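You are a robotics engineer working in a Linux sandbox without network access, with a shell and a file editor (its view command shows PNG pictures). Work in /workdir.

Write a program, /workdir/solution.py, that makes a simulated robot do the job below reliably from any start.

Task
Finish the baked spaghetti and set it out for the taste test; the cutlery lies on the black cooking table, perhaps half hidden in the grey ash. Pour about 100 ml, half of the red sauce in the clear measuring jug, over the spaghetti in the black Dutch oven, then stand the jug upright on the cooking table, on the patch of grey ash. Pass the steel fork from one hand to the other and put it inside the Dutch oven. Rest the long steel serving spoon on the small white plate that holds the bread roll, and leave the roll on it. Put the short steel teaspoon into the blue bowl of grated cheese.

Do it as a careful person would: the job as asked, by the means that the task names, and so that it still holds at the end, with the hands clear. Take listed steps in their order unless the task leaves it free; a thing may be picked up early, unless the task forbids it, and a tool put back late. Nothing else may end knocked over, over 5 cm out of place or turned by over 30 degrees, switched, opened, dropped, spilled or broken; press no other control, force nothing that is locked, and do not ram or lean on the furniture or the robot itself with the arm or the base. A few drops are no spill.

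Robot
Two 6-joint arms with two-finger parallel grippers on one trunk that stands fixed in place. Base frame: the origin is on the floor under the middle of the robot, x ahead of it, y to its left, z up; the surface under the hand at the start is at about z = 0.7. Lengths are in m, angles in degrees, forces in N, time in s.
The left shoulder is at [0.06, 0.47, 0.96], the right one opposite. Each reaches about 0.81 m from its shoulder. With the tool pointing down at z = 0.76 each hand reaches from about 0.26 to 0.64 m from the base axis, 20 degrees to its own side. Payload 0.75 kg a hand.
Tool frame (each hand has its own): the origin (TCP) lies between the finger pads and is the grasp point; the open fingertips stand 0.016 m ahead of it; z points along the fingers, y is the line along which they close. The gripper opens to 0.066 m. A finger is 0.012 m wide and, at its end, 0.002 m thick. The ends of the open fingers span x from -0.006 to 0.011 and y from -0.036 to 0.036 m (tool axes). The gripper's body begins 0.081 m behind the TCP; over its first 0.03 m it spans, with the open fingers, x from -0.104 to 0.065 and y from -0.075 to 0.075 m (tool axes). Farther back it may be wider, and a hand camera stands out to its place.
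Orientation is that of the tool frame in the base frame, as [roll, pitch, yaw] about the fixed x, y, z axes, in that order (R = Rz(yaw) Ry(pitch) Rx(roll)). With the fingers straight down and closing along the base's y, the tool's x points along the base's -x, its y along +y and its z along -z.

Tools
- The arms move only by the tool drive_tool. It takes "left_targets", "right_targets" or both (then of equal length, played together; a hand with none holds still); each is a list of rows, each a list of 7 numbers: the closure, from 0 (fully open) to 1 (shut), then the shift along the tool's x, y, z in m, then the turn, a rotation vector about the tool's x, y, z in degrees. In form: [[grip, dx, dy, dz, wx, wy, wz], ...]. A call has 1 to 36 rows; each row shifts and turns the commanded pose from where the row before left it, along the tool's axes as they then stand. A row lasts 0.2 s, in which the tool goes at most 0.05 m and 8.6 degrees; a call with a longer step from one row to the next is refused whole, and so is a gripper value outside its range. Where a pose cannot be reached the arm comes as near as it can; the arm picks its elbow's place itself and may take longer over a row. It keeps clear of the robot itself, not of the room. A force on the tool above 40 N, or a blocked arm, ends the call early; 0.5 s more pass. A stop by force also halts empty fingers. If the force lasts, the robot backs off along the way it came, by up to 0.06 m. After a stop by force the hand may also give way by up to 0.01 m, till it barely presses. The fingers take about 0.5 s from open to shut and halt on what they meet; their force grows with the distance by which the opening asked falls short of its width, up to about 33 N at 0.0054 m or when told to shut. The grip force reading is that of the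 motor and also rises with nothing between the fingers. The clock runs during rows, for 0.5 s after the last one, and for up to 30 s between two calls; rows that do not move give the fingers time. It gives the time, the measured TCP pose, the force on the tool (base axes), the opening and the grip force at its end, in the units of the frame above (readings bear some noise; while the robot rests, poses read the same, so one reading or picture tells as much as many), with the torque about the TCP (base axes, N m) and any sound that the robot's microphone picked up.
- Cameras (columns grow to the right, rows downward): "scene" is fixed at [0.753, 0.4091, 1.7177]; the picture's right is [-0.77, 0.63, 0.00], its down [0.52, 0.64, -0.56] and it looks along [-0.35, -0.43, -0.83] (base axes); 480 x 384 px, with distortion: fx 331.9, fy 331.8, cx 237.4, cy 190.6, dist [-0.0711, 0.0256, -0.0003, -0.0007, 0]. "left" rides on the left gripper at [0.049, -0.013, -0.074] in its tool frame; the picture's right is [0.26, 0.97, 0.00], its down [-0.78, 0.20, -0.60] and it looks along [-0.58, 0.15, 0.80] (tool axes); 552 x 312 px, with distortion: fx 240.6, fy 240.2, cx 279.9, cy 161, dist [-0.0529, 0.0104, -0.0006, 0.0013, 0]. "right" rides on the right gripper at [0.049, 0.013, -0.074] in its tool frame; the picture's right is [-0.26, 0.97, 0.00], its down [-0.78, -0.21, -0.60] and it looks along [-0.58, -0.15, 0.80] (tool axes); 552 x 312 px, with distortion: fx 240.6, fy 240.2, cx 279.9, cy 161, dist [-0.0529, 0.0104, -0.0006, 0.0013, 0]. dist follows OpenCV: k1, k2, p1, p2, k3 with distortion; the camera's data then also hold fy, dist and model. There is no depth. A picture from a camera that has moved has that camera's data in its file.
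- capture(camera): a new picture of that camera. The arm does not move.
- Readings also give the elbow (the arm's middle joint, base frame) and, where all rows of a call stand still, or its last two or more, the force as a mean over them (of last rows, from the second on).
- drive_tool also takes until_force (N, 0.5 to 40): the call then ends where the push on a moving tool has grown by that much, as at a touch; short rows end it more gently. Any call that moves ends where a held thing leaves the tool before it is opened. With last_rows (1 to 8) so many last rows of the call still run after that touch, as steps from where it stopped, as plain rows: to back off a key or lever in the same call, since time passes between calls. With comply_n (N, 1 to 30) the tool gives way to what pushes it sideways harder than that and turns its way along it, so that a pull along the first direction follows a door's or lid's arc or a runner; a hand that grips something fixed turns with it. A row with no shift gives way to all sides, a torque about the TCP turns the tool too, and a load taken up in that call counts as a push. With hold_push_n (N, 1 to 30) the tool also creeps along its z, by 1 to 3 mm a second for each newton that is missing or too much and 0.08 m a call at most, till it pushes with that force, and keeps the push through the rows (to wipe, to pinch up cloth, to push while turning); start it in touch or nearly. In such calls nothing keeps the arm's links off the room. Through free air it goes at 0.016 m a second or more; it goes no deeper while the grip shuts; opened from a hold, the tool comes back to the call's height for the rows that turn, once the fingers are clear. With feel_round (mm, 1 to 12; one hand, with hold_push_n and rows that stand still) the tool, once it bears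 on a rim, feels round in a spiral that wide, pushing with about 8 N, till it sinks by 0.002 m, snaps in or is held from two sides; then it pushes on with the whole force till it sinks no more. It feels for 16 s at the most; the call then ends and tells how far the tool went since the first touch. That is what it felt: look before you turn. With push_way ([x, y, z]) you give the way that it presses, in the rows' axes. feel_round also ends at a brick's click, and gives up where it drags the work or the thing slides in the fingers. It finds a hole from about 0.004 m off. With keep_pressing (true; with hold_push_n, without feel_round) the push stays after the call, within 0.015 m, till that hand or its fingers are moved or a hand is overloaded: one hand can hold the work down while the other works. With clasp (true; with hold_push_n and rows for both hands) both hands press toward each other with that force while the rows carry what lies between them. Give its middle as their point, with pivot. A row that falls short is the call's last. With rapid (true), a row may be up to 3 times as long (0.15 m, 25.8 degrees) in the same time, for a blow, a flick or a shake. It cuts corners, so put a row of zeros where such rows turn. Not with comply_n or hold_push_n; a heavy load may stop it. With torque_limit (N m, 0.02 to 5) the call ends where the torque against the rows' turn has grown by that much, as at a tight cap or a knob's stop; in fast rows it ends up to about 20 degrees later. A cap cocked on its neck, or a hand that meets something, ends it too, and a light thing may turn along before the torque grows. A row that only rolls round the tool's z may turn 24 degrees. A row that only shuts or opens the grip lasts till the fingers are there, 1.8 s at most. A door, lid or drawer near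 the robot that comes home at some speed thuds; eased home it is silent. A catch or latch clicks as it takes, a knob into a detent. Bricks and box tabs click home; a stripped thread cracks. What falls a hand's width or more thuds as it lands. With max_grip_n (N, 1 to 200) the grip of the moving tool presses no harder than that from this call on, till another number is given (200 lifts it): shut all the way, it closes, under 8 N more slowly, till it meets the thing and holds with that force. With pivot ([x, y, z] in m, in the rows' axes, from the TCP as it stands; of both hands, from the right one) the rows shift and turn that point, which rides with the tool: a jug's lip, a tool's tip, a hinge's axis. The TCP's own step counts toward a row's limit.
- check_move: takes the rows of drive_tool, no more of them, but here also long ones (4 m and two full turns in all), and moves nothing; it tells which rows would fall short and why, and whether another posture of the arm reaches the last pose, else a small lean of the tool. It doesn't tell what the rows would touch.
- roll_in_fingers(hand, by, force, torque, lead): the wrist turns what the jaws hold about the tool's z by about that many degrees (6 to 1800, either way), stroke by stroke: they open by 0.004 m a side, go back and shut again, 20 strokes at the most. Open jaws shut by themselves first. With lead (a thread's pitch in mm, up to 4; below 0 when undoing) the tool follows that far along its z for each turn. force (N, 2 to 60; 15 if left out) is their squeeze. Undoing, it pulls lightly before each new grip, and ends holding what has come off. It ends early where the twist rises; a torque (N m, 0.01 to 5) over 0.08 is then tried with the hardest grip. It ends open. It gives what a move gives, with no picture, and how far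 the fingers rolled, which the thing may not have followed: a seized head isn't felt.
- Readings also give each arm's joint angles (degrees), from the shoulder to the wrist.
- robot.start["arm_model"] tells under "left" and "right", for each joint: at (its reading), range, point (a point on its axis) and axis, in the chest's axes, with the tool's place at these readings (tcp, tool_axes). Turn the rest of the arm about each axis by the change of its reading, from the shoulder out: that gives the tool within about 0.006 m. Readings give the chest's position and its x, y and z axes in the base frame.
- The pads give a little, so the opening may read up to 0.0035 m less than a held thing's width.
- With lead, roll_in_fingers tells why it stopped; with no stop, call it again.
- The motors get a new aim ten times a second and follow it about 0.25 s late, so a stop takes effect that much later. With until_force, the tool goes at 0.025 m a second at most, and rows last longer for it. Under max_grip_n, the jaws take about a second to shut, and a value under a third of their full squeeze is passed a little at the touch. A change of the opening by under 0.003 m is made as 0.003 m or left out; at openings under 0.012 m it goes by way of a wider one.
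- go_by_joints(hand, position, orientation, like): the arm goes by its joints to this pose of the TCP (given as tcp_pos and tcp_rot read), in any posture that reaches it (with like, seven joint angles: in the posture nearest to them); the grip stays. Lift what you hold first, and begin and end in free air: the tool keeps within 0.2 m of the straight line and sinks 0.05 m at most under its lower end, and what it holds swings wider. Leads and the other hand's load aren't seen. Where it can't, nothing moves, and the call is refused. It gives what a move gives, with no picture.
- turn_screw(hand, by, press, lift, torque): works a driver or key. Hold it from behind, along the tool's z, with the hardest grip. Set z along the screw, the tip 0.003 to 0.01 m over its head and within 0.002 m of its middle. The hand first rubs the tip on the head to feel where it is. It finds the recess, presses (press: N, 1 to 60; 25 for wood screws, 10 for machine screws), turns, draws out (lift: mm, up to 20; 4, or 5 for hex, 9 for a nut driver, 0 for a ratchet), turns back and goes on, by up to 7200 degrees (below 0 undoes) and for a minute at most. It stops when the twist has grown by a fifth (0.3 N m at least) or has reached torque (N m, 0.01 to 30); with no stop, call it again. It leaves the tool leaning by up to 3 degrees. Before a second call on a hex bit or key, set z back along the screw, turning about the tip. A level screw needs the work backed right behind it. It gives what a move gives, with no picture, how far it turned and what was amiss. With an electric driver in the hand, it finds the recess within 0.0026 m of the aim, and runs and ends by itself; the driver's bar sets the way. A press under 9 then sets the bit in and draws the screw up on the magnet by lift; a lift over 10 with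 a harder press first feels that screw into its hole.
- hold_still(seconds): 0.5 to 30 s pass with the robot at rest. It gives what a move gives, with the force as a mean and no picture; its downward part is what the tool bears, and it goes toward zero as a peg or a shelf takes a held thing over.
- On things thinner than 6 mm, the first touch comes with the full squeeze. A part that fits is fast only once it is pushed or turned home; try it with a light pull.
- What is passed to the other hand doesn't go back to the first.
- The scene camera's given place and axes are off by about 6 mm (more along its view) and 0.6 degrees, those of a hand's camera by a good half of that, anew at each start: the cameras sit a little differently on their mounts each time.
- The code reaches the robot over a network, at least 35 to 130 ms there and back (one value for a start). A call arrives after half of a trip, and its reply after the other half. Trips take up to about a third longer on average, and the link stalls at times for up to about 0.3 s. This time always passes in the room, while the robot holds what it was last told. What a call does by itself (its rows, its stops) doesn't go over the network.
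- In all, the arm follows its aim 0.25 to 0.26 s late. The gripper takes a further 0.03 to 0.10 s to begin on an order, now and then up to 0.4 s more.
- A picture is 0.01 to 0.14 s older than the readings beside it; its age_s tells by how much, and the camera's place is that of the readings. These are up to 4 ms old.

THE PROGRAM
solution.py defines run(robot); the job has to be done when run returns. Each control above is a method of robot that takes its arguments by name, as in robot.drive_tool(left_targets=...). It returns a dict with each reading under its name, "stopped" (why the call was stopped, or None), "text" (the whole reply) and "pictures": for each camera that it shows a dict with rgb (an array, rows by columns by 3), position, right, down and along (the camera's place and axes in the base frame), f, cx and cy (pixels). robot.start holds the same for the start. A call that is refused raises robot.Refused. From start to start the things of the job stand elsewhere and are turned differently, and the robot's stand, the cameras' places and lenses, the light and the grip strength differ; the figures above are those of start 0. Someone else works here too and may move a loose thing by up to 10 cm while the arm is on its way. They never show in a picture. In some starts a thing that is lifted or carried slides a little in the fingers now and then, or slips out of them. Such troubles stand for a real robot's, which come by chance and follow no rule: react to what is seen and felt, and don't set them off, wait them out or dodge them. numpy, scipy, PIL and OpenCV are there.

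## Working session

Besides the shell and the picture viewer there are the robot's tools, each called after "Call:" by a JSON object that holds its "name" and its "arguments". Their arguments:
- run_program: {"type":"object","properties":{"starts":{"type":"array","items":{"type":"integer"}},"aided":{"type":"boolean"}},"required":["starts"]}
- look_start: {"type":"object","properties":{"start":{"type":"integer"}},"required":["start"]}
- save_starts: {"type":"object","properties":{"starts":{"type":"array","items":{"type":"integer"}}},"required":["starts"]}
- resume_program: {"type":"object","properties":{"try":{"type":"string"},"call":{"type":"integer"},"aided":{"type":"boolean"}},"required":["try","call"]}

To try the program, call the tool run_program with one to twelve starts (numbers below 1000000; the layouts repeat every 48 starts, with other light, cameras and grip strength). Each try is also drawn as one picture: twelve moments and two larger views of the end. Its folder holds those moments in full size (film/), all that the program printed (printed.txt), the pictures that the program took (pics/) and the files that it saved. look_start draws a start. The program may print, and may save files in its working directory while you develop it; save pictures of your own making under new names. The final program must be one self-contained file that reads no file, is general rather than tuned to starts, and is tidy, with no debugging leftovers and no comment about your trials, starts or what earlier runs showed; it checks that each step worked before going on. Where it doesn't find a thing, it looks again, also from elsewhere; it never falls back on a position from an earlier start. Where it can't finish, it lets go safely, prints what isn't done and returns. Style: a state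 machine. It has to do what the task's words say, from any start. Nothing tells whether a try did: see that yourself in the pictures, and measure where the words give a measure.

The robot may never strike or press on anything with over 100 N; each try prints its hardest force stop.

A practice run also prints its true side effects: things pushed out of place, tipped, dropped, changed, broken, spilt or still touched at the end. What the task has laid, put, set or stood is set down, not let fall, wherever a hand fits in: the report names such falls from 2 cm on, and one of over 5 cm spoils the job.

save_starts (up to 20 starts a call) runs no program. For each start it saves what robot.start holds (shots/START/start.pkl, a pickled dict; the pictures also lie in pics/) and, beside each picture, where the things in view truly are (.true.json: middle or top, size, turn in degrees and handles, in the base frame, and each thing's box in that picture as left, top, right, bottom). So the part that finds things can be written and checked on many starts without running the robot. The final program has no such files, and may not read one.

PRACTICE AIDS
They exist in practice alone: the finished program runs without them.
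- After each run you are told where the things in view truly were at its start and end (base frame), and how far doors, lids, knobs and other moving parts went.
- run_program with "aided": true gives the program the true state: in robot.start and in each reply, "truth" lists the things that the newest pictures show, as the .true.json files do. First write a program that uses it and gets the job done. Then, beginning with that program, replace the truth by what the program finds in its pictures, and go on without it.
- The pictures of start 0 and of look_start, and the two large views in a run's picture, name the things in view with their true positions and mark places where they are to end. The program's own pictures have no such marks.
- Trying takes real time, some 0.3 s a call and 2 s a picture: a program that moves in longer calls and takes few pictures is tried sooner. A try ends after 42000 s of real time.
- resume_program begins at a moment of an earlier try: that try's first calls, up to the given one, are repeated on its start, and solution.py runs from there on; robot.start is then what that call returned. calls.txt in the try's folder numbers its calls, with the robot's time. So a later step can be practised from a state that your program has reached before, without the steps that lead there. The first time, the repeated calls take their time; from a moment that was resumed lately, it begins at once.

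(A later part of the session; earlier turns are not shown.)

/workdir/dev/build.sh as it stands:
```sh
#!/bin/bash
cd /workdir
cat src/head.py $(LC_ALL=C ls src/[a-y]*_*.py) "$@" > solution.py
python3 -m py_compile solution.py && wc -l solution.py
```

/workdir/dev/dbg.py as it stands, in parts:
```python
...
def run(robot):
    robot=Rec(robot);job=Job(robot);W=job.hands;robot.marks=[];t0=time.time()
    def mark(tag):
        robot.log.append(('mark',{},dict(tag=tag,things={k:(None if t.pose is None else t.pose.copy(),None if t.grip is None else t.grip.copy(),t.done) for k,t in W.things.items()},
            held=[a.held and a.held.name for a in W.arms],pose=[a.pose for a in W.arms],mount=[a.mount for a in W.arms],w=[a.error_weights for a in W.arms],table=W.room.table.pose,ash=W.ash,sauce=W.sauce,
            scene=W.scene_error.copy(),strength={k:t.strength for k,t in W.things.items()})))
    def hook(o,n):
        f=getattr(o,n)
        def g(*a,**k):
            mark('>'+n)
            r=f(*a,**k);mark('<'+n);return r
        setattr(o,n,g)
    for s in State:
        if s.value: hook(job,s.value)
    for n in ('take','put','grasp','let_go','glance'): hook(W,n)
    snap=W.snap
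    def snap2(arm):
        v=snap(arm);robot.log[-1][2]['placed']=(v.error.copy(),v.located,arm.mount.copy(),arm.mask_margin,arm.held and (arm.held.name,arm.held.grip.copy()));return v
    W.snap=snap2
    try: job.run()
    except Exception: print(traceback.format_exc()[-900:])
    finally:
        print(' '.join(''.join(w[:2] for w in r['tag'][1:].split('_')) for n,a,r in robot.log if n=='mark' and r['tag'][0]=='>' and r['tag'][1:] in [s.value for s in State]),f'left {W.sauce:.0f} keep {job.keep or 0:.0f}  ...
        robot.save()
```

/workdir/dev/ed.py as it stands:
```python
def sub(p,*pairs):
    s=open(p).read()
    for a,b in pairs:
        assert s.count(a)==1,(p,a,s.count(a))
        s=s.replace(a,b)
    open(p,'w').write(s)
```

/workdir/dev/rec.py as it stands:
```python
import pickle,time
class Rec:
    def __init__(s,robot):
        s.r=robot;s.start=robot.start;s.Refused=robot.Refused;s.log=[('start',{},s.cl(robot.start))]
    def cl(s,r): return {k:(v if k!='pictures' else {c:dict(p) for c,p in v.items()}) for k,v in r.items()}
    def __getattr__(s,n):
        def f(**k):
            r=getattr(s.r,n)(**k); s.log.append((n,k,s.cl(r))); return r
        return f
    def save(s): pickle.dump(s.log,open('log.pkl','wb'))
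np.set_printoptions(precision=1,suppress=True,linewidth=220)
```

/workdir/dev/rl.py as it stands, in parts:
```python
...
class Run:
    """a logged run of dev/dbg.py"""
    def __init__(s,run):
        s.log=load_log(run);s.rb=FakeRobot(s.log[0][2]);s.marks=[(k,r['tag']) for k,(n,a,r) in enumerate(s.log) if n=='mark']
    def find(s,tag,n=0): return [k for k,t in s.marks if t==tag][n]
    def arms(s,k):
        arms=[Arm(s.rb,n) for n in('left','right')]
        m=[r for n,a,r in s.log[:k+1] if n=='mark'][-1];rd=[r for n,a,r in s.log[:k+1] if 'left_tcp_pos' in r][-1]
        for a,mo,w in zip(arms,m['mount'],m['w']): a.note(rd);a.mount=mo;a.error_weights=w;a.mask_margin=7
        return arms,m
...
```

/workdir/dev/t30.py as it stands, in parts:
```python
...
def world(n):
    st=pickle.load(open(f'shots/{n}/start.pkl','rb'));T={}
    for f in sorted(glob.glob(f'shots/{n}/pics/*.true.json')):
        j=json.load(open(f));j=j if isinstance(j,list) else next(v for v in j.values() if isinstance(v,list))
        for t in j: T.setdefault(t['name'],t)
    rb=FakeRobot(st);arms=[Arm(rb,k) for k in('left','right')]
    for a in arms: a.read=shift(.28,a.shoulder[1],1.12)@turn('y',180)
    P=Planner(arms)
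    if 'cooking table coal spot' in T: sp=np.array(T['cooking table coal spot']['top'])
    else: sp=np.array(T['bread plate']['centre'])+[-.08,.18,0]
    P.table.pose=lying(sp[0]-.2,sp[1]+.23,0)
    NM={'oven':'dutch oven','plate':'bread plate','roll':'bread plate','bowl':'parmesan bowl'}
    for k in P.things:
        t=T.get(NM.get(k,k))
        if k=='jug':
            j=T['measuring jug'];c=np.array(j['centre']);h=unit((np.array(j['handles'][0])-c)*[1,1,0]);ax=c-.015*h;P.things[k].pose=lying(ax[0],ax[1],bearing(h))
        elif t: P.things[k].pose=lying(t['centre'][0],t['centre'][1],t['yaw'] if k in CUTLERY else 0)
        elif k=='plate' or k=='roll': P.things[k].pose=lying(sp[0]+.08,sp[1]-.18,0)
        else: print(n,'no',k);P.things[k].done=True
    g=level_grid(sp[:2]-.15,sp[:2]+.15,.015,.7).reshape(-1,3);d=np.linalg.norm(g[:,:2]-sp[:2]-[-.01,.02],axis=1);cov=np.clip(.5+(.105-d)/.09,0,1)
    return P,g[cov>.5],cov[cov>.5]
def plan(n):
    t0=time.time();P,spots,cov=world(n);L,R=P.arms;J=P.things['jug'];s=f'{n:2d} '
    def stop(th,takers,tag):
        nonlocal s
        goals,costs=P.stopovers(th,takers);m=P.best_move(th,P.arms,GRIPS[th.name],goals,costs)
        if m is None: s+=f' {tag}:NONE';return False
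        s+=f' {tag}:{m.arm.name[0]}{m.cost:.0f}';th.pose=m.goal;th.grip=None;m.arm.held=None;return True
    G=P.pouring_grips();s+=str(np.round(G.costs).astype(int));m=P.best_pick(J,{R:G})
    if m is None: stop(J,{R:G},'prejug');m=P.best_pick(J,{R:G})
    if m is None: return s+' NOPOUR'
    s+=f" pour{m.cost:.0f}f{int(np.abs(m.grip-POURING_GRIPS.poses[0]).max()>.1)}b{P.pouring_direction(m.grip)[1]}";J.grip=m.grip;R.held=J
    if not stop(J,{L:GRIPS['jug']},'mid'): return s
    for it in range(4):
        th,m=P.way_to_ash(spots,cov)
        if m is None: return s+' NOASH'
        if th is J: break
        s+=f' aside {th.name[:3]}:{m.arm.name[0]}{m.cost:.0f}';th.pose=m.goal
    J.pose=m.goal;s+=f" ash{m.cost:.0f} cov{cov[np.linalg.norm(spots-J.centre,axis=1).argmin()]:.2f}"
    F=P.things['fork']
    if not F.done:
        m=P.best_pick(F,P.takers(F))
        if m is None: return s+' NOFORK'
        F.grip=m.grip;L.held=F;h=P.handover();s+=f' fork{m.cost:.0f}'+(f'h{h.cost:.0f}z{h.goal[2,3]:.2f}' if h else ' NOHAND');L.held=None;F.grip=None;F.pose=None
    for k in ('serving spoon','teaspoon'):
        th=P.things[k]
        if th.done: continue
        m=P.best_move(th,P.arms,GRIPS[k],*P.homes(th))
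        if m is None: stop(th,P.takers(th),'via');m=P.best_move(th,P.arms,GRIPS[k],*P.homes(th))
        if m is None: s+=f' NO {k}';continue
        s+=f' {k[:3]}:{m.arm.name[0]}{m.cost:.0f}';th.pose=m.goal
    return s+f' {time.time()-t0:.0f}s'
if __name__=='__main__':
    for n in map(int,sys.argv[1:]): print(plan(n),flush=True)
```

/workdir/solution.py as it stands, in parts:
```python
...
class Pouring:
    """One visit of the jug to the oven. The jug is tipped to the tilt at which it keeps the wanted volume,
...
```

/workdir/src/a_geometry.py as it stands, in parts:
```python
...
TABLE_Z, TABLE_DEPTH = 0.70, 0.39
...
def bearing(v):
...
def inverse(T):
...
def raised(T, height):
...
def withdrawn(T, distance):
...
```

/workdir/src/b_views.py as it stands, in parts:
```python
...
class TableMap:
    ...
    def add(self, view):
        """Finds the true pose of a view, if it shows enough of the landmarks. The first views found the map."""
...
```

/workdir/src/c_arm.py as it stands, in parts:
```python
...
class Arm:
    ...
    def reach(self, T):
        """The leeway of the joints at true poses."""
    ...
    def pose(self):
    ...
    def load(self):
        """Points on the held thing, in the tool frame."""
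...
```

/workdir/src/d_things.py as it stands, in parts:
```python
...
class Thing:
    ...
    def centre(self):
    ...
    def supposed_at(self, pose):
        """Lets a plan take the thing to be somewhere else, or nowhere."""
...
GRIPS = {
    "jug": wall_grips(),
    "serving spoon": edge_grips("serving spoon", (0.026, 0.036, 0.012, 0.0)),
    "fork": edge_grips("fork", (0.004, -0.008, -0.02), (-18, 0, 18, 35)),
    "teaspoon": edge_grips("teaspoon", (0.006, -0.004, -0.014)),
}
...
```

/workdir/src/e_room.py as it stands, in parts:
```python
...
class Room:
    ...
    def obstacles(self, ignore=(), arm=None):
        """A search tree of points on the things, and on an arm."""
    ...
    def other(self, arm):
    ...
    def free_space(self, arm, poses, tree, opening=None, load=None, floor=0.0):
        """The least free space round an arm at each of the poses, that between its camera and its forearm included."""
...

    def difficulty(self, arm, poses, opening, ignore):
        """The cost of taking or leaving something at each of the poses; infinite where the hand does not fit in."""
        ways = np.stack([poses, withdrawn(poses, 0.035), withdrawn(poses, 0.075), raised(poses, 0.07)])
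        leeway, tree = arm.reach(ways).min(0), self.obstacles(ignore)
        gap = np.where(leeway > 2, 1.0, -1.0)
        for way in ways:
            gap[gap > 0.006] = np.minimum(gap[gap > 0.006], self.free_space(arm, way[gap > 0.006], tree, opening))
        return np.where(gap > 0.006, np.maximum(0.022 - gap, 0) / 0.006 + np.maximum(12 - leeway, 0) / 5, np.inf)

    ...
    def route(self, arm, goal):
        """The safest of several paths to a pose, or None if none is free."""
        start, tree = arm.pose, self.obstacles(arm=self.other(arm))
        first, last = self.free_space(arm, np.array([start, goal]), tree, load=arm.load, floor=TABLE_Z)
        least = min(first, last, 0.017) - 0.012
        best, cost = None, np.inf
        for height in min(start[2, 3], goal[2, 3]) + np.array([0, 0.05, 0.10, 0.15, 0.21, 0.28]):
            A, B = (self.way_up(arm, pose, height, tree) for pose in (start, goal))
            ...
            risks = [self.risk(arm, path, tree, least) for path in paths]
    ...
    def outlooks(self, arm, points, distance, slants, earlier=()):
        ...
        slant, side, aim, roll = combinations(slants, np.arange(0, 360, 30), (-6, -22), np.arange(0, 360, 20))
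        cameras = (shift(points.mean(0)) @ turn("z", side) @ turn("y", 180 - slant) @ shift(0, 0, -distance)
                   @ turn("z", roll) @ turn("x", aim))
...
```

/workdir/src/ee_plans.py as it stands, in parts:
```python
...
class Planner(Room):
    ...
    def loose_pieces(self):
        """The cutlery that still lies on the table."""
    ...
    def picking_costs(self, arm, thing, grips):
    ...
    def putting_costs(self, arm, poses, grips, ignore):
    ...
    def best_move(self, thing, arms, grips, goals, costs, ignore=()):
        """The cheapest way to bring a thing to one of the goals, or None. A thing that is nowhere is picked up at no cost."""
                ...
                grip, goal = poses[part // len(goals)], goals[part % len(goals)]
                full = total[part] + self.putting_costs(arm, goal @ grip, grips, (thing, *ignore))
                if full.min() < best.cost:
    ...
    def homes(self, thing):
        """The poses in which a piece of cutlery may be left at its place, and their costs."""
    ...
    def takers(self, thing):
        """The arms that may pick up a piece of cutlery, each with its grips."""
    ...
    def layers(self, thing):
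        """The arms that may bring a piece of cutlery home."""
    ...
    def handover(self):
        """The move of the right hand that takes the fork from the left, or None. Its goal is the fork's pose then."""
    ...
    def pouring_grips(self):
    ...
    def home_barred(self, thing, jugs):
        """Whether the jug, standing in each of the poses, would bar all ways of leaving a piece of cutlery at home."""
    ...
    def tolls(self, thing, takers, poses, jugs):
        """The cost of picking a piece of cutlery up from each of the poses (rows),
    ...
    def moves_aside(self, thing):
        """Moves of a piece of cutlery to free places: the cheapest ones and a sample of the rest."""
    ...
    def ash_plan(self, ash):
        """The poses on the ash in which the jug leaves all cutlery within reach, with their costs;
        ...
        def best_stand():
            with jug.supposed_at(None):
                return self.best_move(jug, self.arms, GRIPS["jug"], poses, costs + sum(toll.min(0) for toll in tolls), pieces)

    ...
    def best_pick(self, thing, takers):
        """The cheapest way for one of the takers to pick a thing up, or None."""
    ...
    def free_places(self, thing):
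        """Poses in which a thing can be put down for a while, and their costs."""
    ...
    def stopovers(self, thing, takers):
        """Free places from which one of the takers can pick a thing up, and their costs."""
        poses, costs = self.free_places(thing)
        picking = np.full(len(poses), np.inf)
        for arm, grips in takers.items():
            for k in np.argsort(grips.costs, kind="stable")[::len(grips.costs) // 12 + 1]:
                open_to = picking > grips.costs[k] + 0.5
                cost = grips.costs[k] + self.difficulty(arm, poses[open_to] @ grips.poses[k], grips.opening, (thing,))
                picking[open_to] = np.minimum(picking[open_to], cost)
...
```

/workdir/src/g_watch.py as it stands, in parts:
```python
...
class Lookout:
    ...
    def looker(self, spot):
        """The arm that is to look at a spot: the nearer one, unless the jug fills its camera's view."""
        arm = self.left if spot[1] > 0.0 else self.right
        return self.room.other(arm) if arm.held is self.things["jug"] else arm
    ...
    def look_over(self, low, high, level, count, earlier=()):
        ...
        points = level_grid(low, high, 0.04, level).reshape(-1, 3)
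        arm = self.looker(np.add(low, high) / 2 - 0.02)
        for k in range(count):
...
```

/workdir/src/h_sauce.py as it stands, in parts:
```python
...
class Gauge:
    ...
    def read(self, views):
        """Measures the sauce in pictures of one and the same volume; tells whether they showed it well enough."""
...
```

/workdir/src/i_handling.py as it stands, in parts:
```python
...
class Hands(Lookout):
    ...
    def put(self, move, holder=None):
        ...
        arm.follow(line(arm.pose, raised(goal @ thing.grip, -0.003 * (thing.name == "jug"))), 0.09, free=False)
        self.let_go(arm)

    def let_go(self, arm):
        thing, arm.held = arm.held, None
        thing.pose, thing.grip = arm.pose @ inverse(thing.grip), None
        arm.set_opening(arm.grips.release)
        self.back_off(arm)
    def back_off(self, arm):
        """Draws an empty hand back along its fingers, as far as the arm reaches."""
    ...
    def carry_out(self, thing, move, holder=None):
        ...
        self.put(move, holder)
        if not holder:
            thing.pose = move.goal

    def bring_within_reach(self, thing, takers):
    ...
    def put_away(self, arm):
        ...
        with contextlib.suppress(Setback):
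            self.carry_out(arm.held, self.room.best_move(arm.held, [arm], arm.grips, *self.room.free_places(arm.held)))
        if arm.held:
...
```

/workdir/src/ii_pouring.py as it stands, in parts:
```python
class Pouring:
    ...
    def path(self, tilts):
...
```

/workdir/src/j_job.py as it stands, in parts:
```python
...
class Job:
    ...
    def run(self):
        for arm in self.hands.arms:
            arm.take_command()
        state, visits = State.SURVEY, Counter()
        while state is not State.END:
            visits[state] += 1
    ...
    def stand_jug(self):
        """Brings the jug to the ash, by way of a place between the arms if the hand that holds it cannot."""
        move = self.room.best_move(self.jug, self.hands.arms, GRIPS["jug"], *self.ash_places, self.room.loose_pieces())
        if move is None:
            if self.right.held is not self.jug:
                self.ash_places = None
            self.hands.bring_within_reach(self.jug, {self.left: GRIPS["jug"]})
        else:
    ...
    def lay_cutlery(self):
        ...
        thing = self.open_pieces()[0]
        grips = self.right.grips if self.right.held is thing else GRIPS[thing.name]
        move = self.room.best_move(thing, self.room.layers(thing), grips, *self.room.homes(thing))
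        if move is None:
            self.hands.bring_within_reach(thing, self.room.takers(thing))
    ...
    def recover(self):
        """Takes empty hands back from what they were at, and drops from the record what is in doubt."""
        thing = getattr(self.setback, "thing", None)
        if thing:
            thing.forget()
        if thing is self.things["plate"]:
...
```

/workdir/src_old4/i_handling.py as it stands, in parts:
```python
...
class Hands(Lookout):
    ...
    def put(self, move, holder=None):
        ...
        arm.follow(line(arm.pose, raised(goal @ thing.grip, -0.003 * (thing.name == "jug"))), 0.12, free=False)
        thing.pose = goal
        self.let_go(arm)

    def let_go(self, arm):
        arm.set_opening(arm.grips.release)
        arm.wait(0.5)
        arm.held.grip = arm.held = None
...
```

```bash
cd /workdir; export OMP_NUM_THREADS=1 OPENBLAS_NUM_THREADS=1; cat > dev/tmp_ed.py <<'E'
import sys;sys.path.insert(0,'dev')
from ed import sub
sub('src/e_room.py',
('least = min(first, last, 0.017) - 0.012','least = min(first, max(last, 0), 0.017) - 0.012'),
('''    def difficulty(self, arm''','''    def cramped(self, arm):
        """Whether a hand is close to the table, a thing or the other arm."""
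        return self.free_space(arm, arm.pose[None], self.obstacles(arm=self.other(arm)), floor=TABLE_Z)[0] < 0.02

    def difficulty(self, arm'''))
sub('src/ee_plans.py',
('self.putting_costs(arm, goal @ grip, grips, (thing, *ignore))','self.putting_costs(arm, goal @ grip, arm.grips if arm.held is thing else grips, (thing, *ignore))'))
sub('src/g_watch.py',
('spot[1] > 0.0 else','spot[1] > 0.04 else'),('np.add(low, high) / 2 - 0.02','points.mean(0)'))
sub('src/i_handling.py',
('''        self.let_go(arm)

    def let_go(self, arm):
        thing, arm.held = arm.held, None
        thing.pose, thing.grip = arm.pose @ inverse(thing.grip), None
''','''        thing.pose = goal
        self.let_go(arm)

    def let_go(self, arm):
        arm.held.grip = arm.held = None
'''),
('''        if not holder:
            thing.pose = move.goal
''',''),
('''            self.let_go(arm)

    def pass_fork''','''            arm.held.pose = arm.pose @ inverse(arm.held.grip)
            self.let_go(arm)

    def pass_fork'''),
('''self.room.best_move(arm.held, [arm], arm.grips, *self''','''self.room.best_move(arm.held, [arm], GRIPS[arm.held.name], *self'''))
sub('src/j_job.py',
('''        """Brings the jug to the ash, by way of a place between the arms if the hand that holds it cannot."""
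        move = self.room.best_move(self.jug, self.hands.arms, GRIPS["jug"], *self.ash_places, self.room.loose_pieces())
        if move is None:
            if self.right.held is not self.jug:
                self.ash_places = None
''','''        """Only the left hand reaches the ash; the right one leaves the jug for it between the arms."""
        move = self.room.best_move(self.jug, [self.left], GRIPS["jug"], *self.ash_places, self.room.loose_pieces())
        if move is None:
            if self.right.held is not self.jug:
                self.ash_places = None
'''),
('''        grips = self.right.grips if self.right.held is thing else GRIPS[thing.name]
        move = self.room.best_move(thing, self.room.layers(thing), grips, *self.room.homes(thing))
''','''        move = self.room.best_move(thing, self.room.layers(thing), GRIPS[thing.name], *self.room.homes(thing))
'''),
('''        thing = getattr(self.setback, "thing", None)
''','''        thing = getattr(self.setback, "thing", None)
        cramped = [arm for arm in self.hands.arms if not arm.held and self.room.cramped(arm)]
'''),
('''        for arm in self.hands.arms:
            if not arm.held and self.room.cramped(arm):
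                self.hands.back_off(arm)
''','''        for arm in cramped:
            self.hands.back_off(arm)
'''))
sub('src/ee_plans.py',('return self.best_move(jug, self.arms, GRIPS["jug"], poses, costs + sum(toll.min(0)','return self.best_move(jug, [self.left], GRIPS["jug"], poses, costs + sum(toll.min(0)'))
s=open('dev/t30.py').read()
a=s.index('def plan(n)')
s=s[:a].replace("return P,g[cov>.5],cov[cov>.5]","g,cov=g[cov>.5],cov[cov>.5];P.ash=(g,(1-cov)/.035+(np.linalg.norm(g-cov@g/cov.sum(),axis=1)/.04)**2);P.spot=sp;return P,g,cov")+'''def plan(n):
    t0=time.time();P,spots,cov=world(n);L,R=P.arms;J=P.things['jug'];s=f'{n:2d}'
    def stop(th,takers,tag):
        nonlocal s
        goals,costs=P.stopovers(th,takers);m=P.best_move(th,P.arms,GRIPS[th.name],goals,costs)
        if m is None: s+=f' {tag}:NONE';return False
        s+=f' {tag}:{m.arm.name[0]}{m.cost:.0f}';th.pose=m.goal;th.grip=None;m.arm.held=None;return True
    def room():
        nonlocal s
        for it in range(5):
            places,aside=P.ash_plan(P.ash)
            if not aside: s+=f' [{places[1].min():.0f}]';return places
            th,m=aside;s+=f' as-{th.name[:3]}:{m.arm.name[0]}{m.cost:.0f}';th.pose=m.goal
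        s+=' LOOP';return places
    places=room()
    G=P.pouring_grips();m=P.best_pick(J,{R:G})
    if m is None: stop(J,{R:G},'prejug');m=P.best_pick(J,{R:G})
    if m is None: return s+' NOPOUR'
    s+=f" pour{m.cost:.0f}";J.grip=m.grip;R.held=J;R.grips=G;t1=time.time()
    if not stop(J,{L:GRIPS['jug']},'mid'): return s
    m=P.best_move(J,[L],GRIPS['jug'],*places,P.loose_pieces())
    if m is None: s+=' REPLAN';places=room();m=P.best_move(J,[L],GRIPS['jug'],*places,P.loose_pieces())
    if m is None: return s+' NOASH'
    J.pose=m.goal;s+=f" ash{m.cost:.0f} d{np.linalg.norm((J.centre-P.spot)[:2])*1e3:.0f}"
    F=P.things['fork']
    if not F.done:
        m=P.best_pick(F,P.takers(F))
        if m is None: return s+' NOFORK'
        F.grip=m.grip;L.held=F;h=P.handover();s+=f' fork{m.cost:.0f}'+(f'h{h.cost:.0f}' if h else ' NOHAND');L.held=None;F.grip=None;F.pose=None
    for k in ('serving spoon','teaspoon'):
        th=P.things[k]
        if th.done: continue
        m=P.best_move(th,P.arms,GRIPS[k],*P.homes(th))
        if m is None: stop(th,P.takers(th),'via');m=P.best_move(th,P.arms,GRIPS[k],*P.homes(th))
        if m is None: s+=f' NO {k}';continue
        s+=f' {k[:3]}:{m.arm.name[0]}{m.cost:.0f}';th.pose=m.goal
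    return s+f' {t1-t0:.0f}+{time.time()-t1:.0f}s'
if __name__=='__main__':
    for n in map(int,sys.argv[1:]): print(plan(n),flush=True)
'''
open('dev/t30.py','w').write(s)
E
python3 dev/tmp_ed.py
(python3 dev/t30.py $(seq 0 23) > /tmp/a.txt 2>&1 &  python3 dev/t30.py $(seq 24 47) > /tmp/b.txt 2>&1; wait); cat /tmp/a.txt /tmp/b.txt
```

```text
 0 as-ser:l1 [8] pour2 mid:r0 ash8 d34 fork1h4 ser:l7 tea:l1 16+2s
 1 as-ser:l0 as-tea:l1 [7] pour3 mid:r0 ash7 d34 fork1h4 ser:l7 tea:l3 22+2s
 2 as-ser:l1 [8] pour2 mid:r0 ash8 d34 fork0h4 ser:l5 tea:l0 28+4s
 3 as-for:l3 [6] pour3 mid:r0 ash6 d21 fork0h4 ser:l6 tea:l1 17+3s
 4 [10] pour1 mid:r0 ash10 d64 fork0h4 ser:l5 tea:l1 9+2s
 5 as-tea:l1 [6] pour3 mid:r0 ash6 d21 fork0h4 ser:l7 tea:l2 15+2s
 6 as-tea:l1 [8] pour1 mid:r0 ash8 d21 fork0h3 ser:l8 tea:l3 10+2s
 7 as-for:l1 [8] pour3 mid:r0 ash8 d21 fork0h4 ser:l6 tea:l2 10+2s
 8 as-ser:l7 [9] pour2 mid:r0 ash9 d64 fork0h3 ser:r6 tea:l0 10+2s
 9 [inf] pour2 mid:r0 REPLAN [inf] NOASH
10 [8] pour3 mid:r0 ash8 d42 fork0h4 ser:l5 tea:l1 1+2s
11 as-ser:l0 [9] pour3 mid:r0 ash9 d34 fork0h4 ser:l6 tea:l4 11+2s
12 as-for:l3 as-tea:l1 [6] pour1 mid:r0 ash6 d34 fork0h4 via:l11 ser:l5 tea:l1 15+2s
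13 as-ser:l1 as-tea:l2 [10] pour2 mid:r0 ash10 d21 fork1h5 ser:l7 tea:l3 21+1s
14 as-ser:l1 [6] pour3 mid:r0 ash6 d15 fork1h4 ser:l7 tea:l0 11+1s
15 as-ser:l1 as-tea:l3 [7] prejug:l2 pour2 mid:r0 ash7 d0 fork1h4 ser:l6 tea:l1 21+1s
16 as-tea:l1 [9] pour2 mid:r0 ash9 d45 fork2h4 ser:l5 tea:l1 12+1s
17 as-ser:l0 [10] prejug:l2 pour2 mid:r0 ash10 d67 fork1h4 ser:l4 tea:l3 13+1s
18 as-ser:l4 [21] pour3 mid:r0 ash21 d81 fork0h4 ser:l6 tea:l2 6+2s
19 as-ser:l1 [8] prejug:l2 pour2 mid:r0 ash8 d21 fork1h4 ser:l4 tea:l3 11+2s
20 as-tea:l1 [8] pour3 mid:r0 ash8 d30 fork1h4 ser:l6 tea:l3 10+2s
21 as-tea:l1 [7] pour3 mid:r0 ash7 d21 fork1h4 ser:l6 tea:l2 11+2s
22 as-for:l0 [9] pour2 mid:r0 ash9 d64 fork0h4 ser:l4 tea:l1 11+2s
23 as-ser:l5 [11] pour2 mid:r0 ash11 d76 fork1h4 ser:r6 tea:l3 8+1s
24 [13] pour3 mid:r0 ash13 d42 fork2h4 ser:l6 tea:l5 2+2s
25 [9] pour3 mid:r0 ash9 d21 fork0h4 ser:l6 tea:l4 1+2s
26 as-tea:l1 [7] pour2 mid:r0 ash7 d34 fork0h4 via:l11 ser:l5 tea:l0 10+3s
27 as-ser:l0 [11] pour2 mid:r0 ash11 d42 fork0h4 ser:l9 tea:l3 23+4s
28 as-ser:l5 as-tea:l0 [9] pour2 mid:r1 ash9 d21 fork0h3 ser:r6 tea:l6 16+1s
29 as-ser:l1 [9] pour3 mid:r0 ash9 d0 fork1h4 via:l8 ser:l5 via:l5 tea:l2 12+3s
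30 as-tea:l1 [6] pour2 mid:r0 ash6 d21 fork1h4 ser:l6 tea:l1 16+2s
31 as-tea:l0 [9] prejug:l2 pour2 mid:r0 ash9 d30 fork0h4 ser:l7 tea:l4 8+2s
32 as-tea:l1 [6] pour2 mid:r0 ash6 d30 fork0h4 ser:l6 tea:l2 14+2s
33 [12] prejug:l2 pour2 mid:r0 ash12 d76 fork0h3 ser:l7 tea:l3 2+2s
34 as-tea:l0 [7] pour3 mid:r0 ash7 d42 fork1h4 ser:l4 tea:l2 15+2s
35 as-ser:l0 [10] pour3 mid:r0 ash10 d45 fork1h4 ser:l5 tea:l2 13+2s
36 as-ser:l0 as-tea:l0 [7] prejug:l2 pour2 mid:r0 ash7 d21 fork0h4 ser:l7 tea:l2 20+2s
37 as-tea:l1 [8] pour3 mid:r0 ash8 d21 fork0h4 ser:l6 tea:l2 11+2s
38 as-tea:l1 [8] pour3 mid:r0 ash8 d30 fork0h4 ser:l6 tea:l4 11+2s
39 as-ser:l3 [9] pour1 mid:r0 ash9 d30 fork0h4 via:l11 ser:r6 tea:l3 9+2s
40 as-tea:l1 [6] pour2 mid:r0 ash6 d30 fork0h4 ser:l6 tea:l2 10+2s
41 as-tea:l1 [8] prejug:l2 pour2 mid:r0 ash8 d47 fork0h4 ser:l6 tea:l3 12+1s
42 as-ser:l0 [12] pour1 mid:r0 ash12 d34 fork0h3 ser:l7 tea:l4 6+2s
43 as-ser:l1 as-tea:l1 [8] pour2 mid:r0 ash8 d21 fork1h4 ser:l7 tea:l3 15+1s
44 as-ser:l0 [11] prejug:l2 pour2 mid:r0 ash11 d34 fork0h4 ser:l7 tea:l4 11+1s
45 as-ser:l1 as-tea:l1 [7] pour3 mid:r0 ash7 d42 fork0h4 ser:l7 tea:l0 16+2s
46 [10] pour2 mid:r0 ash10 d54 fork0h4 ser:l6 tea:l2 1+2s
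47 as-tea:l1 [8] pour3 mid:r0 ash8 d34 fork1h5 ser:l8 tea:l4 8+1s
```

```bash
cd /workdir; export OMP_NUM_THREADS=1 OPENBLAS_NUM_THREADS=1; cat > dev/t45.py <<'E'
from t30 import *
for f in sorted(glob.glob('shots/9/pics/*.true.json')):
    j=json.load(open(f));j=j if isinstance(j,list) else next(v for v in j.values() if isinstance(v,list))
    for t in j:
        if 'spot' in t['name']: print(t)
for n in (9,18):
    P,spots,cov=world(n);J=P.things['jug'];print(n,P.spot*1e3,{k:(np.round(t.centre[:2]*1e3),round(float(bearing(t.pose[:3,0])))) for k,t in P.things.items()})
    pieces=P.loose_pieces();poses,costs,spot=P.places(J,P.ash[0],pieces)
    with J.supposed_at(None):
        takers=[P.takers(p) for p in pieces];b=[P.home_barred(p,poses) for p in pieces[1:]]
    print(len(poses),[x.sum() for x in b],np.where(sum(b),np.inf,costs+P.ash[1][spot]).min())
    for p,t in zip(pieces,takers):
        toll=P.tolls(p,t,p.pose[None],poses)[0];print(p.name,toll.min(),np.isfinite(toll).sum(),len(P.moves_aside(p)),[len(g.costs) for g in t.values()])
E
python3 dev/t45.py
```

```text
{'name': 'cooking table coal spot', 'top': [0.5, 0.13, 0.7], 'size': [0.4, 0.34], 'yaw': -90.0}
{'name': 'cooking table coal spot', 'top': [0.5, 0.13, 0.7], 'size': [0.4, 0.34], 'yaw': -90.0}
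{'name': 'cooking table coal spot', 'top': [0.5, 0.13, 0.7], 'size': [0.4, 0.34], 'yaw': -90.0}
9 [500. 130. 700.] {'oven': (array([ 458., -394.]), 0), 'plate': (array([580., -50.]), 0), 'roll': (array([580., -50.]), 0), 'bowl': (array([628., 302.]), 0), 'jug': (array([391., -51.]), -176), 'fork': (array([427., 300.]), 11), 'serving spoon': (array([460.,  60.]), 0), 'teaspoon': (array([398., 138.]), 11)}
1594 [np.int64(44), np.int64(18)] 0.03322867352171074
fork 0.0 1226 153 [24]
serving spoon inf 0 0 [0, 11]
teaspoon 2.0823205014905453 566 146 [22, 0]
18 [450. 180. 700.] {'oven': (array([ 429., -272.]), 0), 'plate': (array([530.,   0.]), 0), 'roll': (array([530.,   0.]), 0), 'bowl': (array([472., 215.]), 0), 'jug': (array([330., -30.]), 180), 'fork': (array([376., 368.]), -18), 'serving spoon': (array([410., 110.]), 0), 'teaspoon': (array([340., 238.]), 60)}
176 [np.int64(54), np.int64(0)] 12.253584465670484
fork 0.0 149 113 [24]
serving spoon inf 0 93 [12, 5]
teaspoon 0.09374999999999965 58 130 [30, 0]
```

Call:
{"name": "look_start", "arguments": {"start": 9}}

```text
clock: 0.0
left_tcp_pos: [0.3335, 0.1207, 1.0455]
left_tcp_rot: [179.4, -0.4, 179.9]
left_force: [-0.4, 1.0, 0.1]
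left_ft_torque: [-0.08, -0.01, -0.05]
left_gripper_width: 0.0661
left_grip_force: 0.2
left_joint angles: [52.0, 17.5, 0.0, 69.2, -0.1, 94.1, 51.8]
left_elbow: [0.1509, 0.3538, 1.2281]
right_tcp_pos: [0.2695, -0.1077, 1.102]
right_tcp_rot: [-179.4, -0.3, -180.0]
right_force: [-0.5, -0.2, 0.4]
right_ft_torque: [0.0, 0.03, 0.0]
right_gripper_width: 0.0661
right_grip_force: 0.0
right_joint angles: [59.9, 13.4, 0.0, 64.3, 0.0, 103.0, 59.9]
right_elbow: [0.1241, -0.36, 1.238]
chest position: [0.0002, 0.0001, 0.9599]
chest axes: [[1.0, -0.0002, 0.0], [0.0002, 1.0, 0.0], [0.0, 0.0, 1.0]]
pictures: runs/020_start9/pics/000_scene.png, runs/020_start9/pics/000_right.png, runs/020_start9/pics/000_left.png
```

View /workdir/runs/020_start9/pics/000_scene.png

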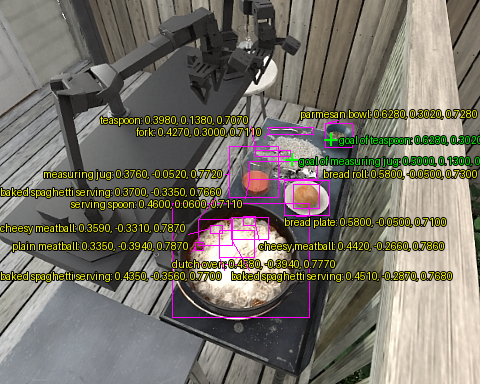

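```bash
cd /workdir; export OMP_NUM_THREADS=1 OPENBLAS_NUM_THREADS=1; cat > dev/t45.py <<'E'
from t30 import *
for n in range(48):
    P,spots,cov=world(n);J=P.things['jug'];o=''
    for p in P.loose_pieces():
        a=[P.picking_costs(arm,p,GRIPS[p.name]).min() for arm in P.arms]
        with J.supposed_at(None): b=[P.picking_costs(arm,p,GRIPS[p.name]).min() for arm in P.arms]
        if min(a)>3: o+=f' {p.name} {np.array(a)} {np.array(b)} at{np.round(p.centre[:2]*1e3)} y{bearing(p.pose[:3,0]):.0f} jug{np.round(J.centre[:2]*1e3)}'
    if o: print(n,o)
P,spots,cov=world(9);p=P.things['serving spoon'];G=GRIPS[p.name]
for arm in P.arms:
    T=p.pose@G.poses;ways=np.stack([T,withdrawn(T,.035),withdrawn(T,.075),raised(T,.07)])
    print(np.round(arm.reach(ways).min(0)).astype(int).reshape(4,10));print(np.round(1e3*np.min([P.free_space(arm,w,P.obstacles((p,)),G.opening) for w in ways],0)).astype(int).reshape(4,10))
E
python3 dev/t45.py
```

```text
9  serving spoon [inf inf] [ 1. inf] at[460.  60.] y0 jug[391. -51.]
[[ 11  11   8   9  -4  -2 -19 -19 -19 -19]
 [ 10  10   7   7  -8  -6 -19 -19 -19 -19]
 [ 12  12  10  10   0   1 -19 -19 -19 -19]
 [ 13  13  11  12   2   3 -19 -19 -19 -19]]
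[[-16 -16  -9 -12  24  21  31  32  -4   9]
 [-15 -15  -2  -6  31  23  26  29 -14  -1]
 [-16 -16 -15 -17  13  10  37  27  10  23]
 [-16 -16 -15 -18   4   1  32  23  22  31]]
[[-19 -19 -19 -19 -19 -19 -19 -19 -19 -19]
 [-19 -19 -19 -19 -19 -19 -19 -19 -19 -19]
 [-19 -19 -19 -19 -19 -19 -19 -19 -19 -19]
 [-16 -14 -19 -19 -19 -19 -19 -19 -19 -19]]
[[-16 -16  -9 -12  24  21  31  32  -4   9]
 [-15 -15  -2  -6  31  23  26  29 -14  -1]
 [-16 -16 -15 -17  13  10  37  27  10  23]
 [-16 -16 -15 -18   4   1  32  23  22  24]]
```

```bash
cd /workdir; export OMP_NUM_THREADS=1 OPENBLAS_NUM_THREADS=1; cat > dev/tmp_ed.py <<'E'
import sys;sys.path.insert(0,'dev')
from ed import sub
sub('src/ee_plans.py',
('''        """Free places from which one of the takers can pick a thing up, and their costs."""
        poses, costs = self.free_places(thing)
''','''        """Free places from which one of the takers can pick a thing up, and their costs.
        The jug should keep no hand from the cutlery there."""
        poses, costs = self.free_places(thing)
        for piece in self.loose_pieces() if thing.name == "jug" else ():
            toll = self.tolls(piece, dict.fromkeys(self.arms, GRIPS[piece.name]), piece.pose[None], poses)[0]
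            costs += 8.0 * np.isinf(toll)
'''))
sub('dev/dbg.py',("""
            scene=W.scene_error.copy(),strength""","""
            strength"""),("('take','put','grasp','let_go','glance')","('take','put','grasp','let_go','verify','confirm','follow_oven')"),("job.keep or 0","job.sauce_to_keep or 0"))
E
python3 dev/tmp_ed.py
cat > dev/nopour.py <<'E'
def _fake(self,amount):
    self.hands.sauce-=amount
Pouring.pour_off=_fake
E
python3 dev/t30.py 9 18 15 33; dev/build.sh dev/rec.py dev/nopour.py dev/dbg.py; python3 -m pyflakes solution.py 2>/dev/null | head
```

```text
 9 [inf] pour2 mid:r1 REPLAN as-ser:l4 [9] ash9 d34 fork0h3 ser:r6 tea:l2 8+11s
18 as-ser:l4 [21] pour3 mid:r0 ash21 d81 fork0h4 ser:l6 tea:l2 6+2s
15 as-ser:l1 as-tea:l3 [7] prejug:l2 pour2 mid:r0 ash7 d0 fork1h4 ser:l6 tea:l1 22+2s
33 [12] prejug:l2 pour2 mid:r0 ash12 d76 fork0h3 ser:l7 tea:l3 2+2s
2230 solution.py
```

Call:
{"name": "run_program", "arguments": {"starts": [3,18,9,2,4,5,6,7,10,26,29,41], "aided": true}}

```text
start 3: the simulator could not run this start; take another

start 18: the program ran to its end; ended at 462 s after 175 calls; force stops 0; side effects: none; picture: runs/021_start18/film.png
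truly, at the start (base frame, m): measuring jug middle [0.315, -0.03, 0.772], turned 180.0 degrees; dutch oven middle [0.429, -0.272, 0.777], turned 1.0 degrees; cooking table coal spot top [0.45, 0.18, 0.7], turned -90.0 degrees; fork middle [0.376, 0.368, 0.711], turned -18.0 degrees; serving spoon middle [0.41, 0.11, 0.711], turned 0.0 degrees; bread plate middle [0.53, 0.0, 0.71], turned -90.0 degrees; teaspoon middle [0.34, 0.238, 0.707], turned 60.0 degrees; parmesan bowl middle [0.472, 0.215, 0.728], turned -81.0 degrees; wire bail middle [0.429, -0.177, 0.835], turned to -0.0 degrees (shut 0.0, open 90.0); baked spaghetti serving middle [0.372, -0.176, 0.769]; cheesy meatball middle [0.294, -0.268, 0.799]; baked spaghetti serving middle [0.334, -0.214, 0.767]; baked spaghetti serving middle [0.424, -0.163, 0.768]; cheesy meatball middle [0.483, -0.157, 0.79]; baked spaghetti serving middle [0.406, -0.234, 0.77]; baked spaghetti serving middle [0.317, -0.269, 0.769]
truly, at the end (base frame, m): measuring jug middle [0.35, 0.21, 0.772], turned 118.0 degrees; dutch oven middle [0.429, -0.272, 0.777], turned 1.0 degrees; cooking table coal spot top [0.45, 0.18, 0.7], turned -90.0 degrees; fork middle [0.4, -0.28, 0.8], turned -178.0 degrees; serving spoon middle [0.464, 0.02, 0.722], turned -75.0 degrees; bread plate middle [0.53, -0.001, 0.71], turned -91.0 degrees; teaspoon middle [0.456, 0.19, 0.749], turned 59.0 degrees; parmesan bowl middle [0.472, 0.215, 0.728], turned -81.0 degrees; cheesy meatball middle [0.319, -0.331, 0.801]; cheesy meatball middle [0.333, -0.362, 0.792]; plain meatball middle [0.295, -0.301, 0.792]; cheesy meatball middle [0.293, -0.271, 0.8]; cheesy meatball middle [0.445, -0.4, 0.786]; baked spaghetti serving middle [0.367, -0.362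, 0.765]; baked spaghetti serving middle [0.325, -0.32, 0.768]; baked spaghetti serving middle [0.435, -0.379, 0.768]
truly, parts that move: wire bail turns from 0 (shut) to 90 (open) degrees: -0 at the start, -0 to -0 on the way, -0 at the end
MAKE_ROOM: the teaspoon has slipped out of the left hand
The job is done.
su maro maro re se maro maro taju po stju stju tafo pafo lacu lacu lacu fi left 110 keep 108 real 2207

start 9: the program did not end by itself; ended at 141 s after 51 calls; force stops 0; side effects: none; picture: runs/021_start9/film.png
truly, at the start (base frame, m): measuring jug middle [0.376, -0.052, 0.772], turned -177.0 degrees; dutch oven middle [0.458, -0.394, 0.777], turned -179.0 degrees; cooking table coal spot top [0.5, 0.13, 0.7], turned -90.0 degrees; fork middle [0.427, 0.3, 0.711], turned 11.0 degrees; serving spoon middle [0.46, 0.06, 0.711], turned 0.0 degrees; bread plate middle [0.58, -0.05, 0.71], turned -90.0 degrees; teaspoon middle [0.398, 0.138, 0.707], turned 11.0 degrees; parmesan bowl middle [0.628, 0.302, 0.728], turned -77.0 degrees; cheesy meatball middle [0.442, -0.266, 0.786]; cheesy meatball middle [0.359, -0.331, 0.787]; baked spaghetti serving middle [0.37, -0.335, 0.766]; baked spaghetti serving middle [0.451, -0.287, 0.768]; plain meatball middle [0.335, -0.394, 0.787]; bread roll middle [0.58, -0.05, 0.73]; baked spaghetti serving middle [0.435, -0.356, 0.77]
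truly, at the end (base frame, m): measuring jug middle [0.357, -0.079, 0.772], turned -179.0 degrees; dutch oven middle [0.458, -0.394, 0.777], turned -179.0 degrees; cooking table coal spot top [0.5, 0.13, 0.7], turned -90.0 degrees; fork middle [0.427, 0.3, 0.711], turned 11.0 degrees; serving spoon middle [0.46, 0.06, 0.711], turned 0.0 degrees; bread plate middle [0.58, -0.05, 0.71], turned -90.0 degrees; teaspoon middle [0.398, 0.138, 0.707], turned 11.0 degrees; parmesan bowl middle [0.628, 0.302, 0.728], turned -77.0 degrees; cheesy meatball middle [0.442, -0.266, 0.786]; bread roll middle [0.58, -0.05, 0.73]; baked spaghetti serving middle [0.451, -0.287, 0.768]; cheesy meatball middle [0.359, -0.331, 0.787]; baked spaghetti serving middle [0.37, -0.335, 0.766]; wire bail middle [0.458, -0.489, 0.835], turned to -0.0 degrees (shut 0.0, open 90.0); plain meatball middle [0.335, -0.394, 0.787]; baked spaghetti serving middle [0.519, -0.304, 0.765]
truly, parts that move: wire bail turns from 0 (shut) to 90 (open) degrees: -0 at the start, -0 to -0 on the way, -0 at the end

start 2: the program ran to its end; ended at 426 s after 146 calls; force stops 0; side effects: none; picture: runs/021_start2/film.png
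truly, at the start (base frame, m): measuring jug middle [0.333, -0.05, 0.772], turned -173.0 degrees; dutch oven middle [0.402, -0.334, 0.777], turned 4.0 degrees; cooking table coal spot top [0.45, 0.18, 0.7], turned -90.0 degrees; fork middle [0.36, 0.33, 0.711], turned 0.0 degrees; serving spoon middle [0.41, 0.11, 0.711], turned 0.0 degrees; bread plate middle [0.53, 0.0, 0.71], turned -90.0 degrees; teaspoon middle [0.355, 0.249, 0.707], turned -176.0 degrees; parmesan bowl middle [0.551, 0.258, 0.728], turned 30.0 degrees; wire bail middle [0.397, -0.239, 0.835], turned to -0.0 degrees (shut 0.0, open 90.0); baked spaghetti serving middle [0.34, -0.241, 0.769]; cheesy meatball middle [0.45, -0.216, 0.79]; baked spaghetti serving middle [0.391, -0.225, 0.768]; baked spaghetti serving middle [0.304, -0.281, 0.767]; cheesy meatball middle [0.267, -0.337, 0.799]; baked spaghetti serving middle [0.377, -0.297, 0.77]; baked spaghetti serving middle [0.454, -0.237, 0.763]
truly, at the end (base frame, m): measuring jug middle [0.457, 0.204, 0.772], turned -32.0 degrees; dutch oven middle [0.402, -0.334, 0.777], turned 4.0 degrees; cooking table coal spot top [0.45, 0.18, 0.7], turned -90.0 degrees; fork middle [0.383, -0.341, 0.799], turned 179.0 degrees; serving spoon middle [0.471, -0.034, 0.723], turned -35.0 degrees; bread plate middle [0.53, -0.002, 0.71], turned -93.0 degrees; teaspoon middle [0.559, 0.23, 0.749], turned 103.0 degrees; parmesan bowl middle [0.551, 0.258, 0.728], turned 30.0 degrees; cheesy meatball middle [0.295, -0.399, 0.801]; cheesy meatball middle [0.311, -0.429, 0.792]; plain meatball middle [0.27, -0.369, 0.791]; cheesy meatball middle [0.267, -0.336, 0.799]; baked spaghetti serving middle [0.345, -0.427, 0.765]; cheesy meatball middle [0.424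, -0.461, 0.786]; baked spaghetti serving middle [0.3, -0.387, 0.768]; baked spaghetti serving middle [0.365, -0.359, 0.771]
truly, parts that move: wire bail turns from 0 (shut) to 90 (open) degrees: -0 at the start, -0 to -0 on the way, -0 at the end
The job is done.
su maro maro taju po stju stju tafo pafo lacu lacu lacu fi left 110 keep 109 real 2145

start 4: the program ran to its end; ended at 375 s after 131 calls; force stops 0; side effects: none; picture: runs/021_start4/film.png
truly, at the start (base frame, m): measuring jug middle [0.365, -0.03, 0.772], turned 180.0 degrees; dutch oven middle [0.498, -0.305, 0.777], turned 13.0 degrees; cooking table coal spot top [0.5, 0.18, 0.7], turned -90.0 degrees; fork middle [0.401, 0.329, 0.711], turned 3.0 degrees; serving spoon middle [0.42, 0.143, 0.711], turned -4.0 degrees; bread plate middle [0.58, 0.0, 0.71], turned -90.0 degrees; teaspoon middle [0.39, 0.227, 0.707], turned -2.0 degrees; parmesan bowl middle [0.585, 0.333, 0.728], turned -60.0 degrees; wire bail middle [0.478, -0.212, 0.835], turned to -0.0 degrees (shut 0.0, open 90.0); baked spaghetti serving middle [0.422, -0.223, 0.769]; cheesy meatball middle [0.365, -0.329, 0.799]; baked spaghetti serving middle [0.393, -0.268, 0.767]; baked spaghetti serving middle [0.47, -0.199, 0.768]; cheesy meatball middle [0.526, -0.181, 0.79]; baked spaghetti serving middle [0.388, -0.326, 0.769]; plain meatball middle [0.373, -0.36, 0.791]
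truly, at the end (base frame, m): measuring jug middle [0.535, 0.228, 0.772], turned -2.0 degrees; dutch oven middle [0.498, -0.305, 0.777], turned 13.0 degrees; cooking table coal spot top [0.5, 0.18, 0.7], turned -90.0 degrees; fork middle [0.477, -0.307, 0.795], turned -178.0 degrees; serving spoon middle [0.513, -0.003, 0.723], turned -61.0 degrees; bread plate middle [0.58, -0.002, 0.71], turned -93.0 degrees; teaspoon middle [0.583, 0.365, 0.749], turned -90.0 degrees; parmesan bowl middle [0.585, 0.333, 0.728], turned -60.0 degrees; cheesy meatball middle [0.402, -0.386, 0.801]; plain meatball middle [0.373, -0.36, 0.791]; cheesy meatball middle [0.365, -0.329, 0.799]; cheesy meatball middle [0.423, -0.413, 0.792]; baked spaghetti serving middle [0.406, -0.374, 0.768]; baked spaghetti serving middle [0.388, -0.326, 0.769]; baked spaghetti serving middle [0.456, -0.406, 0.765]; baked spaghetti serving middle [0.465, -0.336, 0.771]
truly, parts that move: wire bail turns from 0 (shut) to 90 (open) degrees: -0 at the start, -0 to -0 on the way, -0 at the end
The job is done.
su maro taju po stju stju tafo pafo lacu lacu lacu fi left 107 keep 106 real 2003

start 5: the simulator could not run this start; take another

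start 6: the program ran to its end; ended at 430 s after 151 calls; force stops 0; side effects: none; picture: runs/021_start6/film.png
truly, at the start (base frame, m): measuring jug middle [0.377, -0.023, 0.772], turned -173.0 degrees; dutch oven middle [0.495, -0.391, 0.777], turned 8.0 degrees; cooking table coal spot top [0.5, 0.18, 0.7], turned -90.0 degrees; fork middle [0.41, 0.33, 0.711], turned 0.0 degrees; serving spoon middle [0.46, 0.11, 0.711], turned 0.0 degrees; bread plate middle [0.58, 0.0, 0.71], turned -90.0 degrees; teaspoon middle [0.458, 0.273, 0.707], turned 165.0 degrees; parmesan bowl middle [0.62, 0.28, 0.728], turned -154.0 degrees; wire bail middle [0.484, -0.296, 0.835], turned to -0.0 degrees (shut 0.0, open 90.0); baked spaghetti serving middle [0.427, -0.302, 0.769]; baked spaghetti serving middle [0.477, -0.283, 0.768]; cheesy meatball middle [0.535, -0.27, 0.79]; baked spaghetti serving middle [0.394, -0.344, 0.767]; cheesy meatball middle [0.36, -0.402, 0.799]; baked spaghetti serving middle [0.541, -0.291, 0.763]; baked spaghetti serving middle [0.468, -0.356, 0.77]
truly, at the end (base frame, m): measuring jug middle [0.509, 0.216, 0.772], turned 89.0 degrees; dutch oven middle [0.495, -0.391, 0.777], turned 8.0 degrees; cooking table coal spot top [0.5, 0.18, 0.7], turned -90.0 degrees; fork middle [0.49, -0.39, 0.798], turned 162.0 degrees; serving spoon middle [0.528, -0.037, 0.724], turned -38.0 degrees; bread plate middle [0.579, -0.002, 0.71], turned -94.0 degrees; teaspoon middle [0.628, 0.248, 0.75], turned 104.0 degrees; parmesan bowl middle [0.62, 0.28, 0.728], turned -154.0 degrees; cheesy meatball middle [0.36, -0.402, 0.799]; cheesy meatball middle [0.392, -0.463, 0.801]; plain meatball middle [0.366, -0.434, 0.791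]; cheesy meatball middle [0.41, -0.492, 0.792]; baked spaghetti serving middle [0.397, -0.451, 0.768]; baked spaghetti serving middle [0.383, -0.401, 0.769]; wire bail middle [0.484, -0.296, 0.835], turned to -0.0 degrees (shut 0.0, open 90.0); baked spaghetti serving middle [0.394, -0.344, 0.767]
truly, parts that move: wire bail turns from 0 (shut) to 90 (open) degrees: -0 at the start, -0 to -0 on the way, -0 at the end
The job is done.
su maro maro taju po stju stju tafo pafo lacu lacu lacu fi left 111 keep 109 real 2098

start 7: the simulator could not run this start; take another

start 10: the simulator could not run this start; take another

start 26: the program ran to its end; ended at 374 s after 150 calls; force stops 0; side effects: fork was let fall 2 cm into its place; picture: runs/021_start26/film.png
truly, at the start (base frame, m): measuring jug middle [0.365, -0.03, 0.772], turned 180.0 degrees; dutch oven middle [0.489, -0.358, 0.777], turned 179.0 degrees; cooking table coal spot top [0.5, 0.18, 0.7], turned -90.0 degrees; fork middle [0.401, 0.356, 0.711], turned -24.0 degrees; serving spoon middle [0.46, 0.11, 0.711], turned 0.0 degrees; bread plate middle [0.58, 0.0, 0.71], turned -90.0 degrees; teaspoon middle [0.414, 0.21, 0.707], turned -17.0 degrees; parmesan bowl middle [0.6, 0.28, 0.728], turned 51.0 degrees; cheesy meatball middle [0.478, -0.23, 0.786]; cheesy meatball middle [0.393, -0.291, 0.787]; baked spaghetti serving middle [0.403, -0.296, 0.766]; baked spaghetti serving middle [0.487, -0.251, 0.768]; plain meatball middle [0.366, -0.353, 0.787]; baked spaghetti serving middle [0.468, -0.319, 0.77]; baked spaghetti serving middle [0.554, -0.27, 0.765]; cheesy meatball middle [0.588, -0.271, 0.792]
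truly, at the end (base frame, m): measuring jug middle [0.488, 0.207, 0.772], turned 150.0 degrees; dutch oven middle [0.489, -0.358, 0.777], turned 179.0 degrees; cooking table coal spot top [0.5, 0.18, 0.7], turned -90.0 degrees; fork middle [0.497, -0.361, 0.794], turned 174.0 degrees; serving spoon middle [0.548, 0.061, 0.723], turned 3.0 degrees; bread plate middle [0.58, 0.002, 0.71], turned -87.0 degrees; teaspoon middle [0.607, 0.249, 0.749], turned 105.0 degrees; parmesan bowl middle [0.6, 0.28, 0.728], turned 51.0 degrees; wire bail middle [0.485, -0.453, 0.835], turned to -0.0 degrees (shut 0.0, open 90.0); cheesy meatball middle [0.431, -0.471, 0.79]; plain meatball middle [0.366, -0.353, 0.787]; baked spaghetti serving middle [0.383, -0.382, 0.765]; baked spaghetti serving middle [0.428, -0.45, 0.763]; cheesy meatball middle [0.393, -0.291, 0.787]; baked spaghetti serving middle [0.445, -0.378, 0.767]; baked spaghetti serving middle [0.49, -0.468, 0.768]
truly, parts that move: wire bail turns from 0 (shut) to 90 (open) degrees: -0 at the start, -0 to -0 on the way, -0 at the end
The job is done.
su maro maro taju po stju stju tafo pafo lacu lacu lacu fi left 110 keep 109 real 2023

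start 29: the simulator could not run this start; take another

start 41: the simulator could not run this start; take another
```

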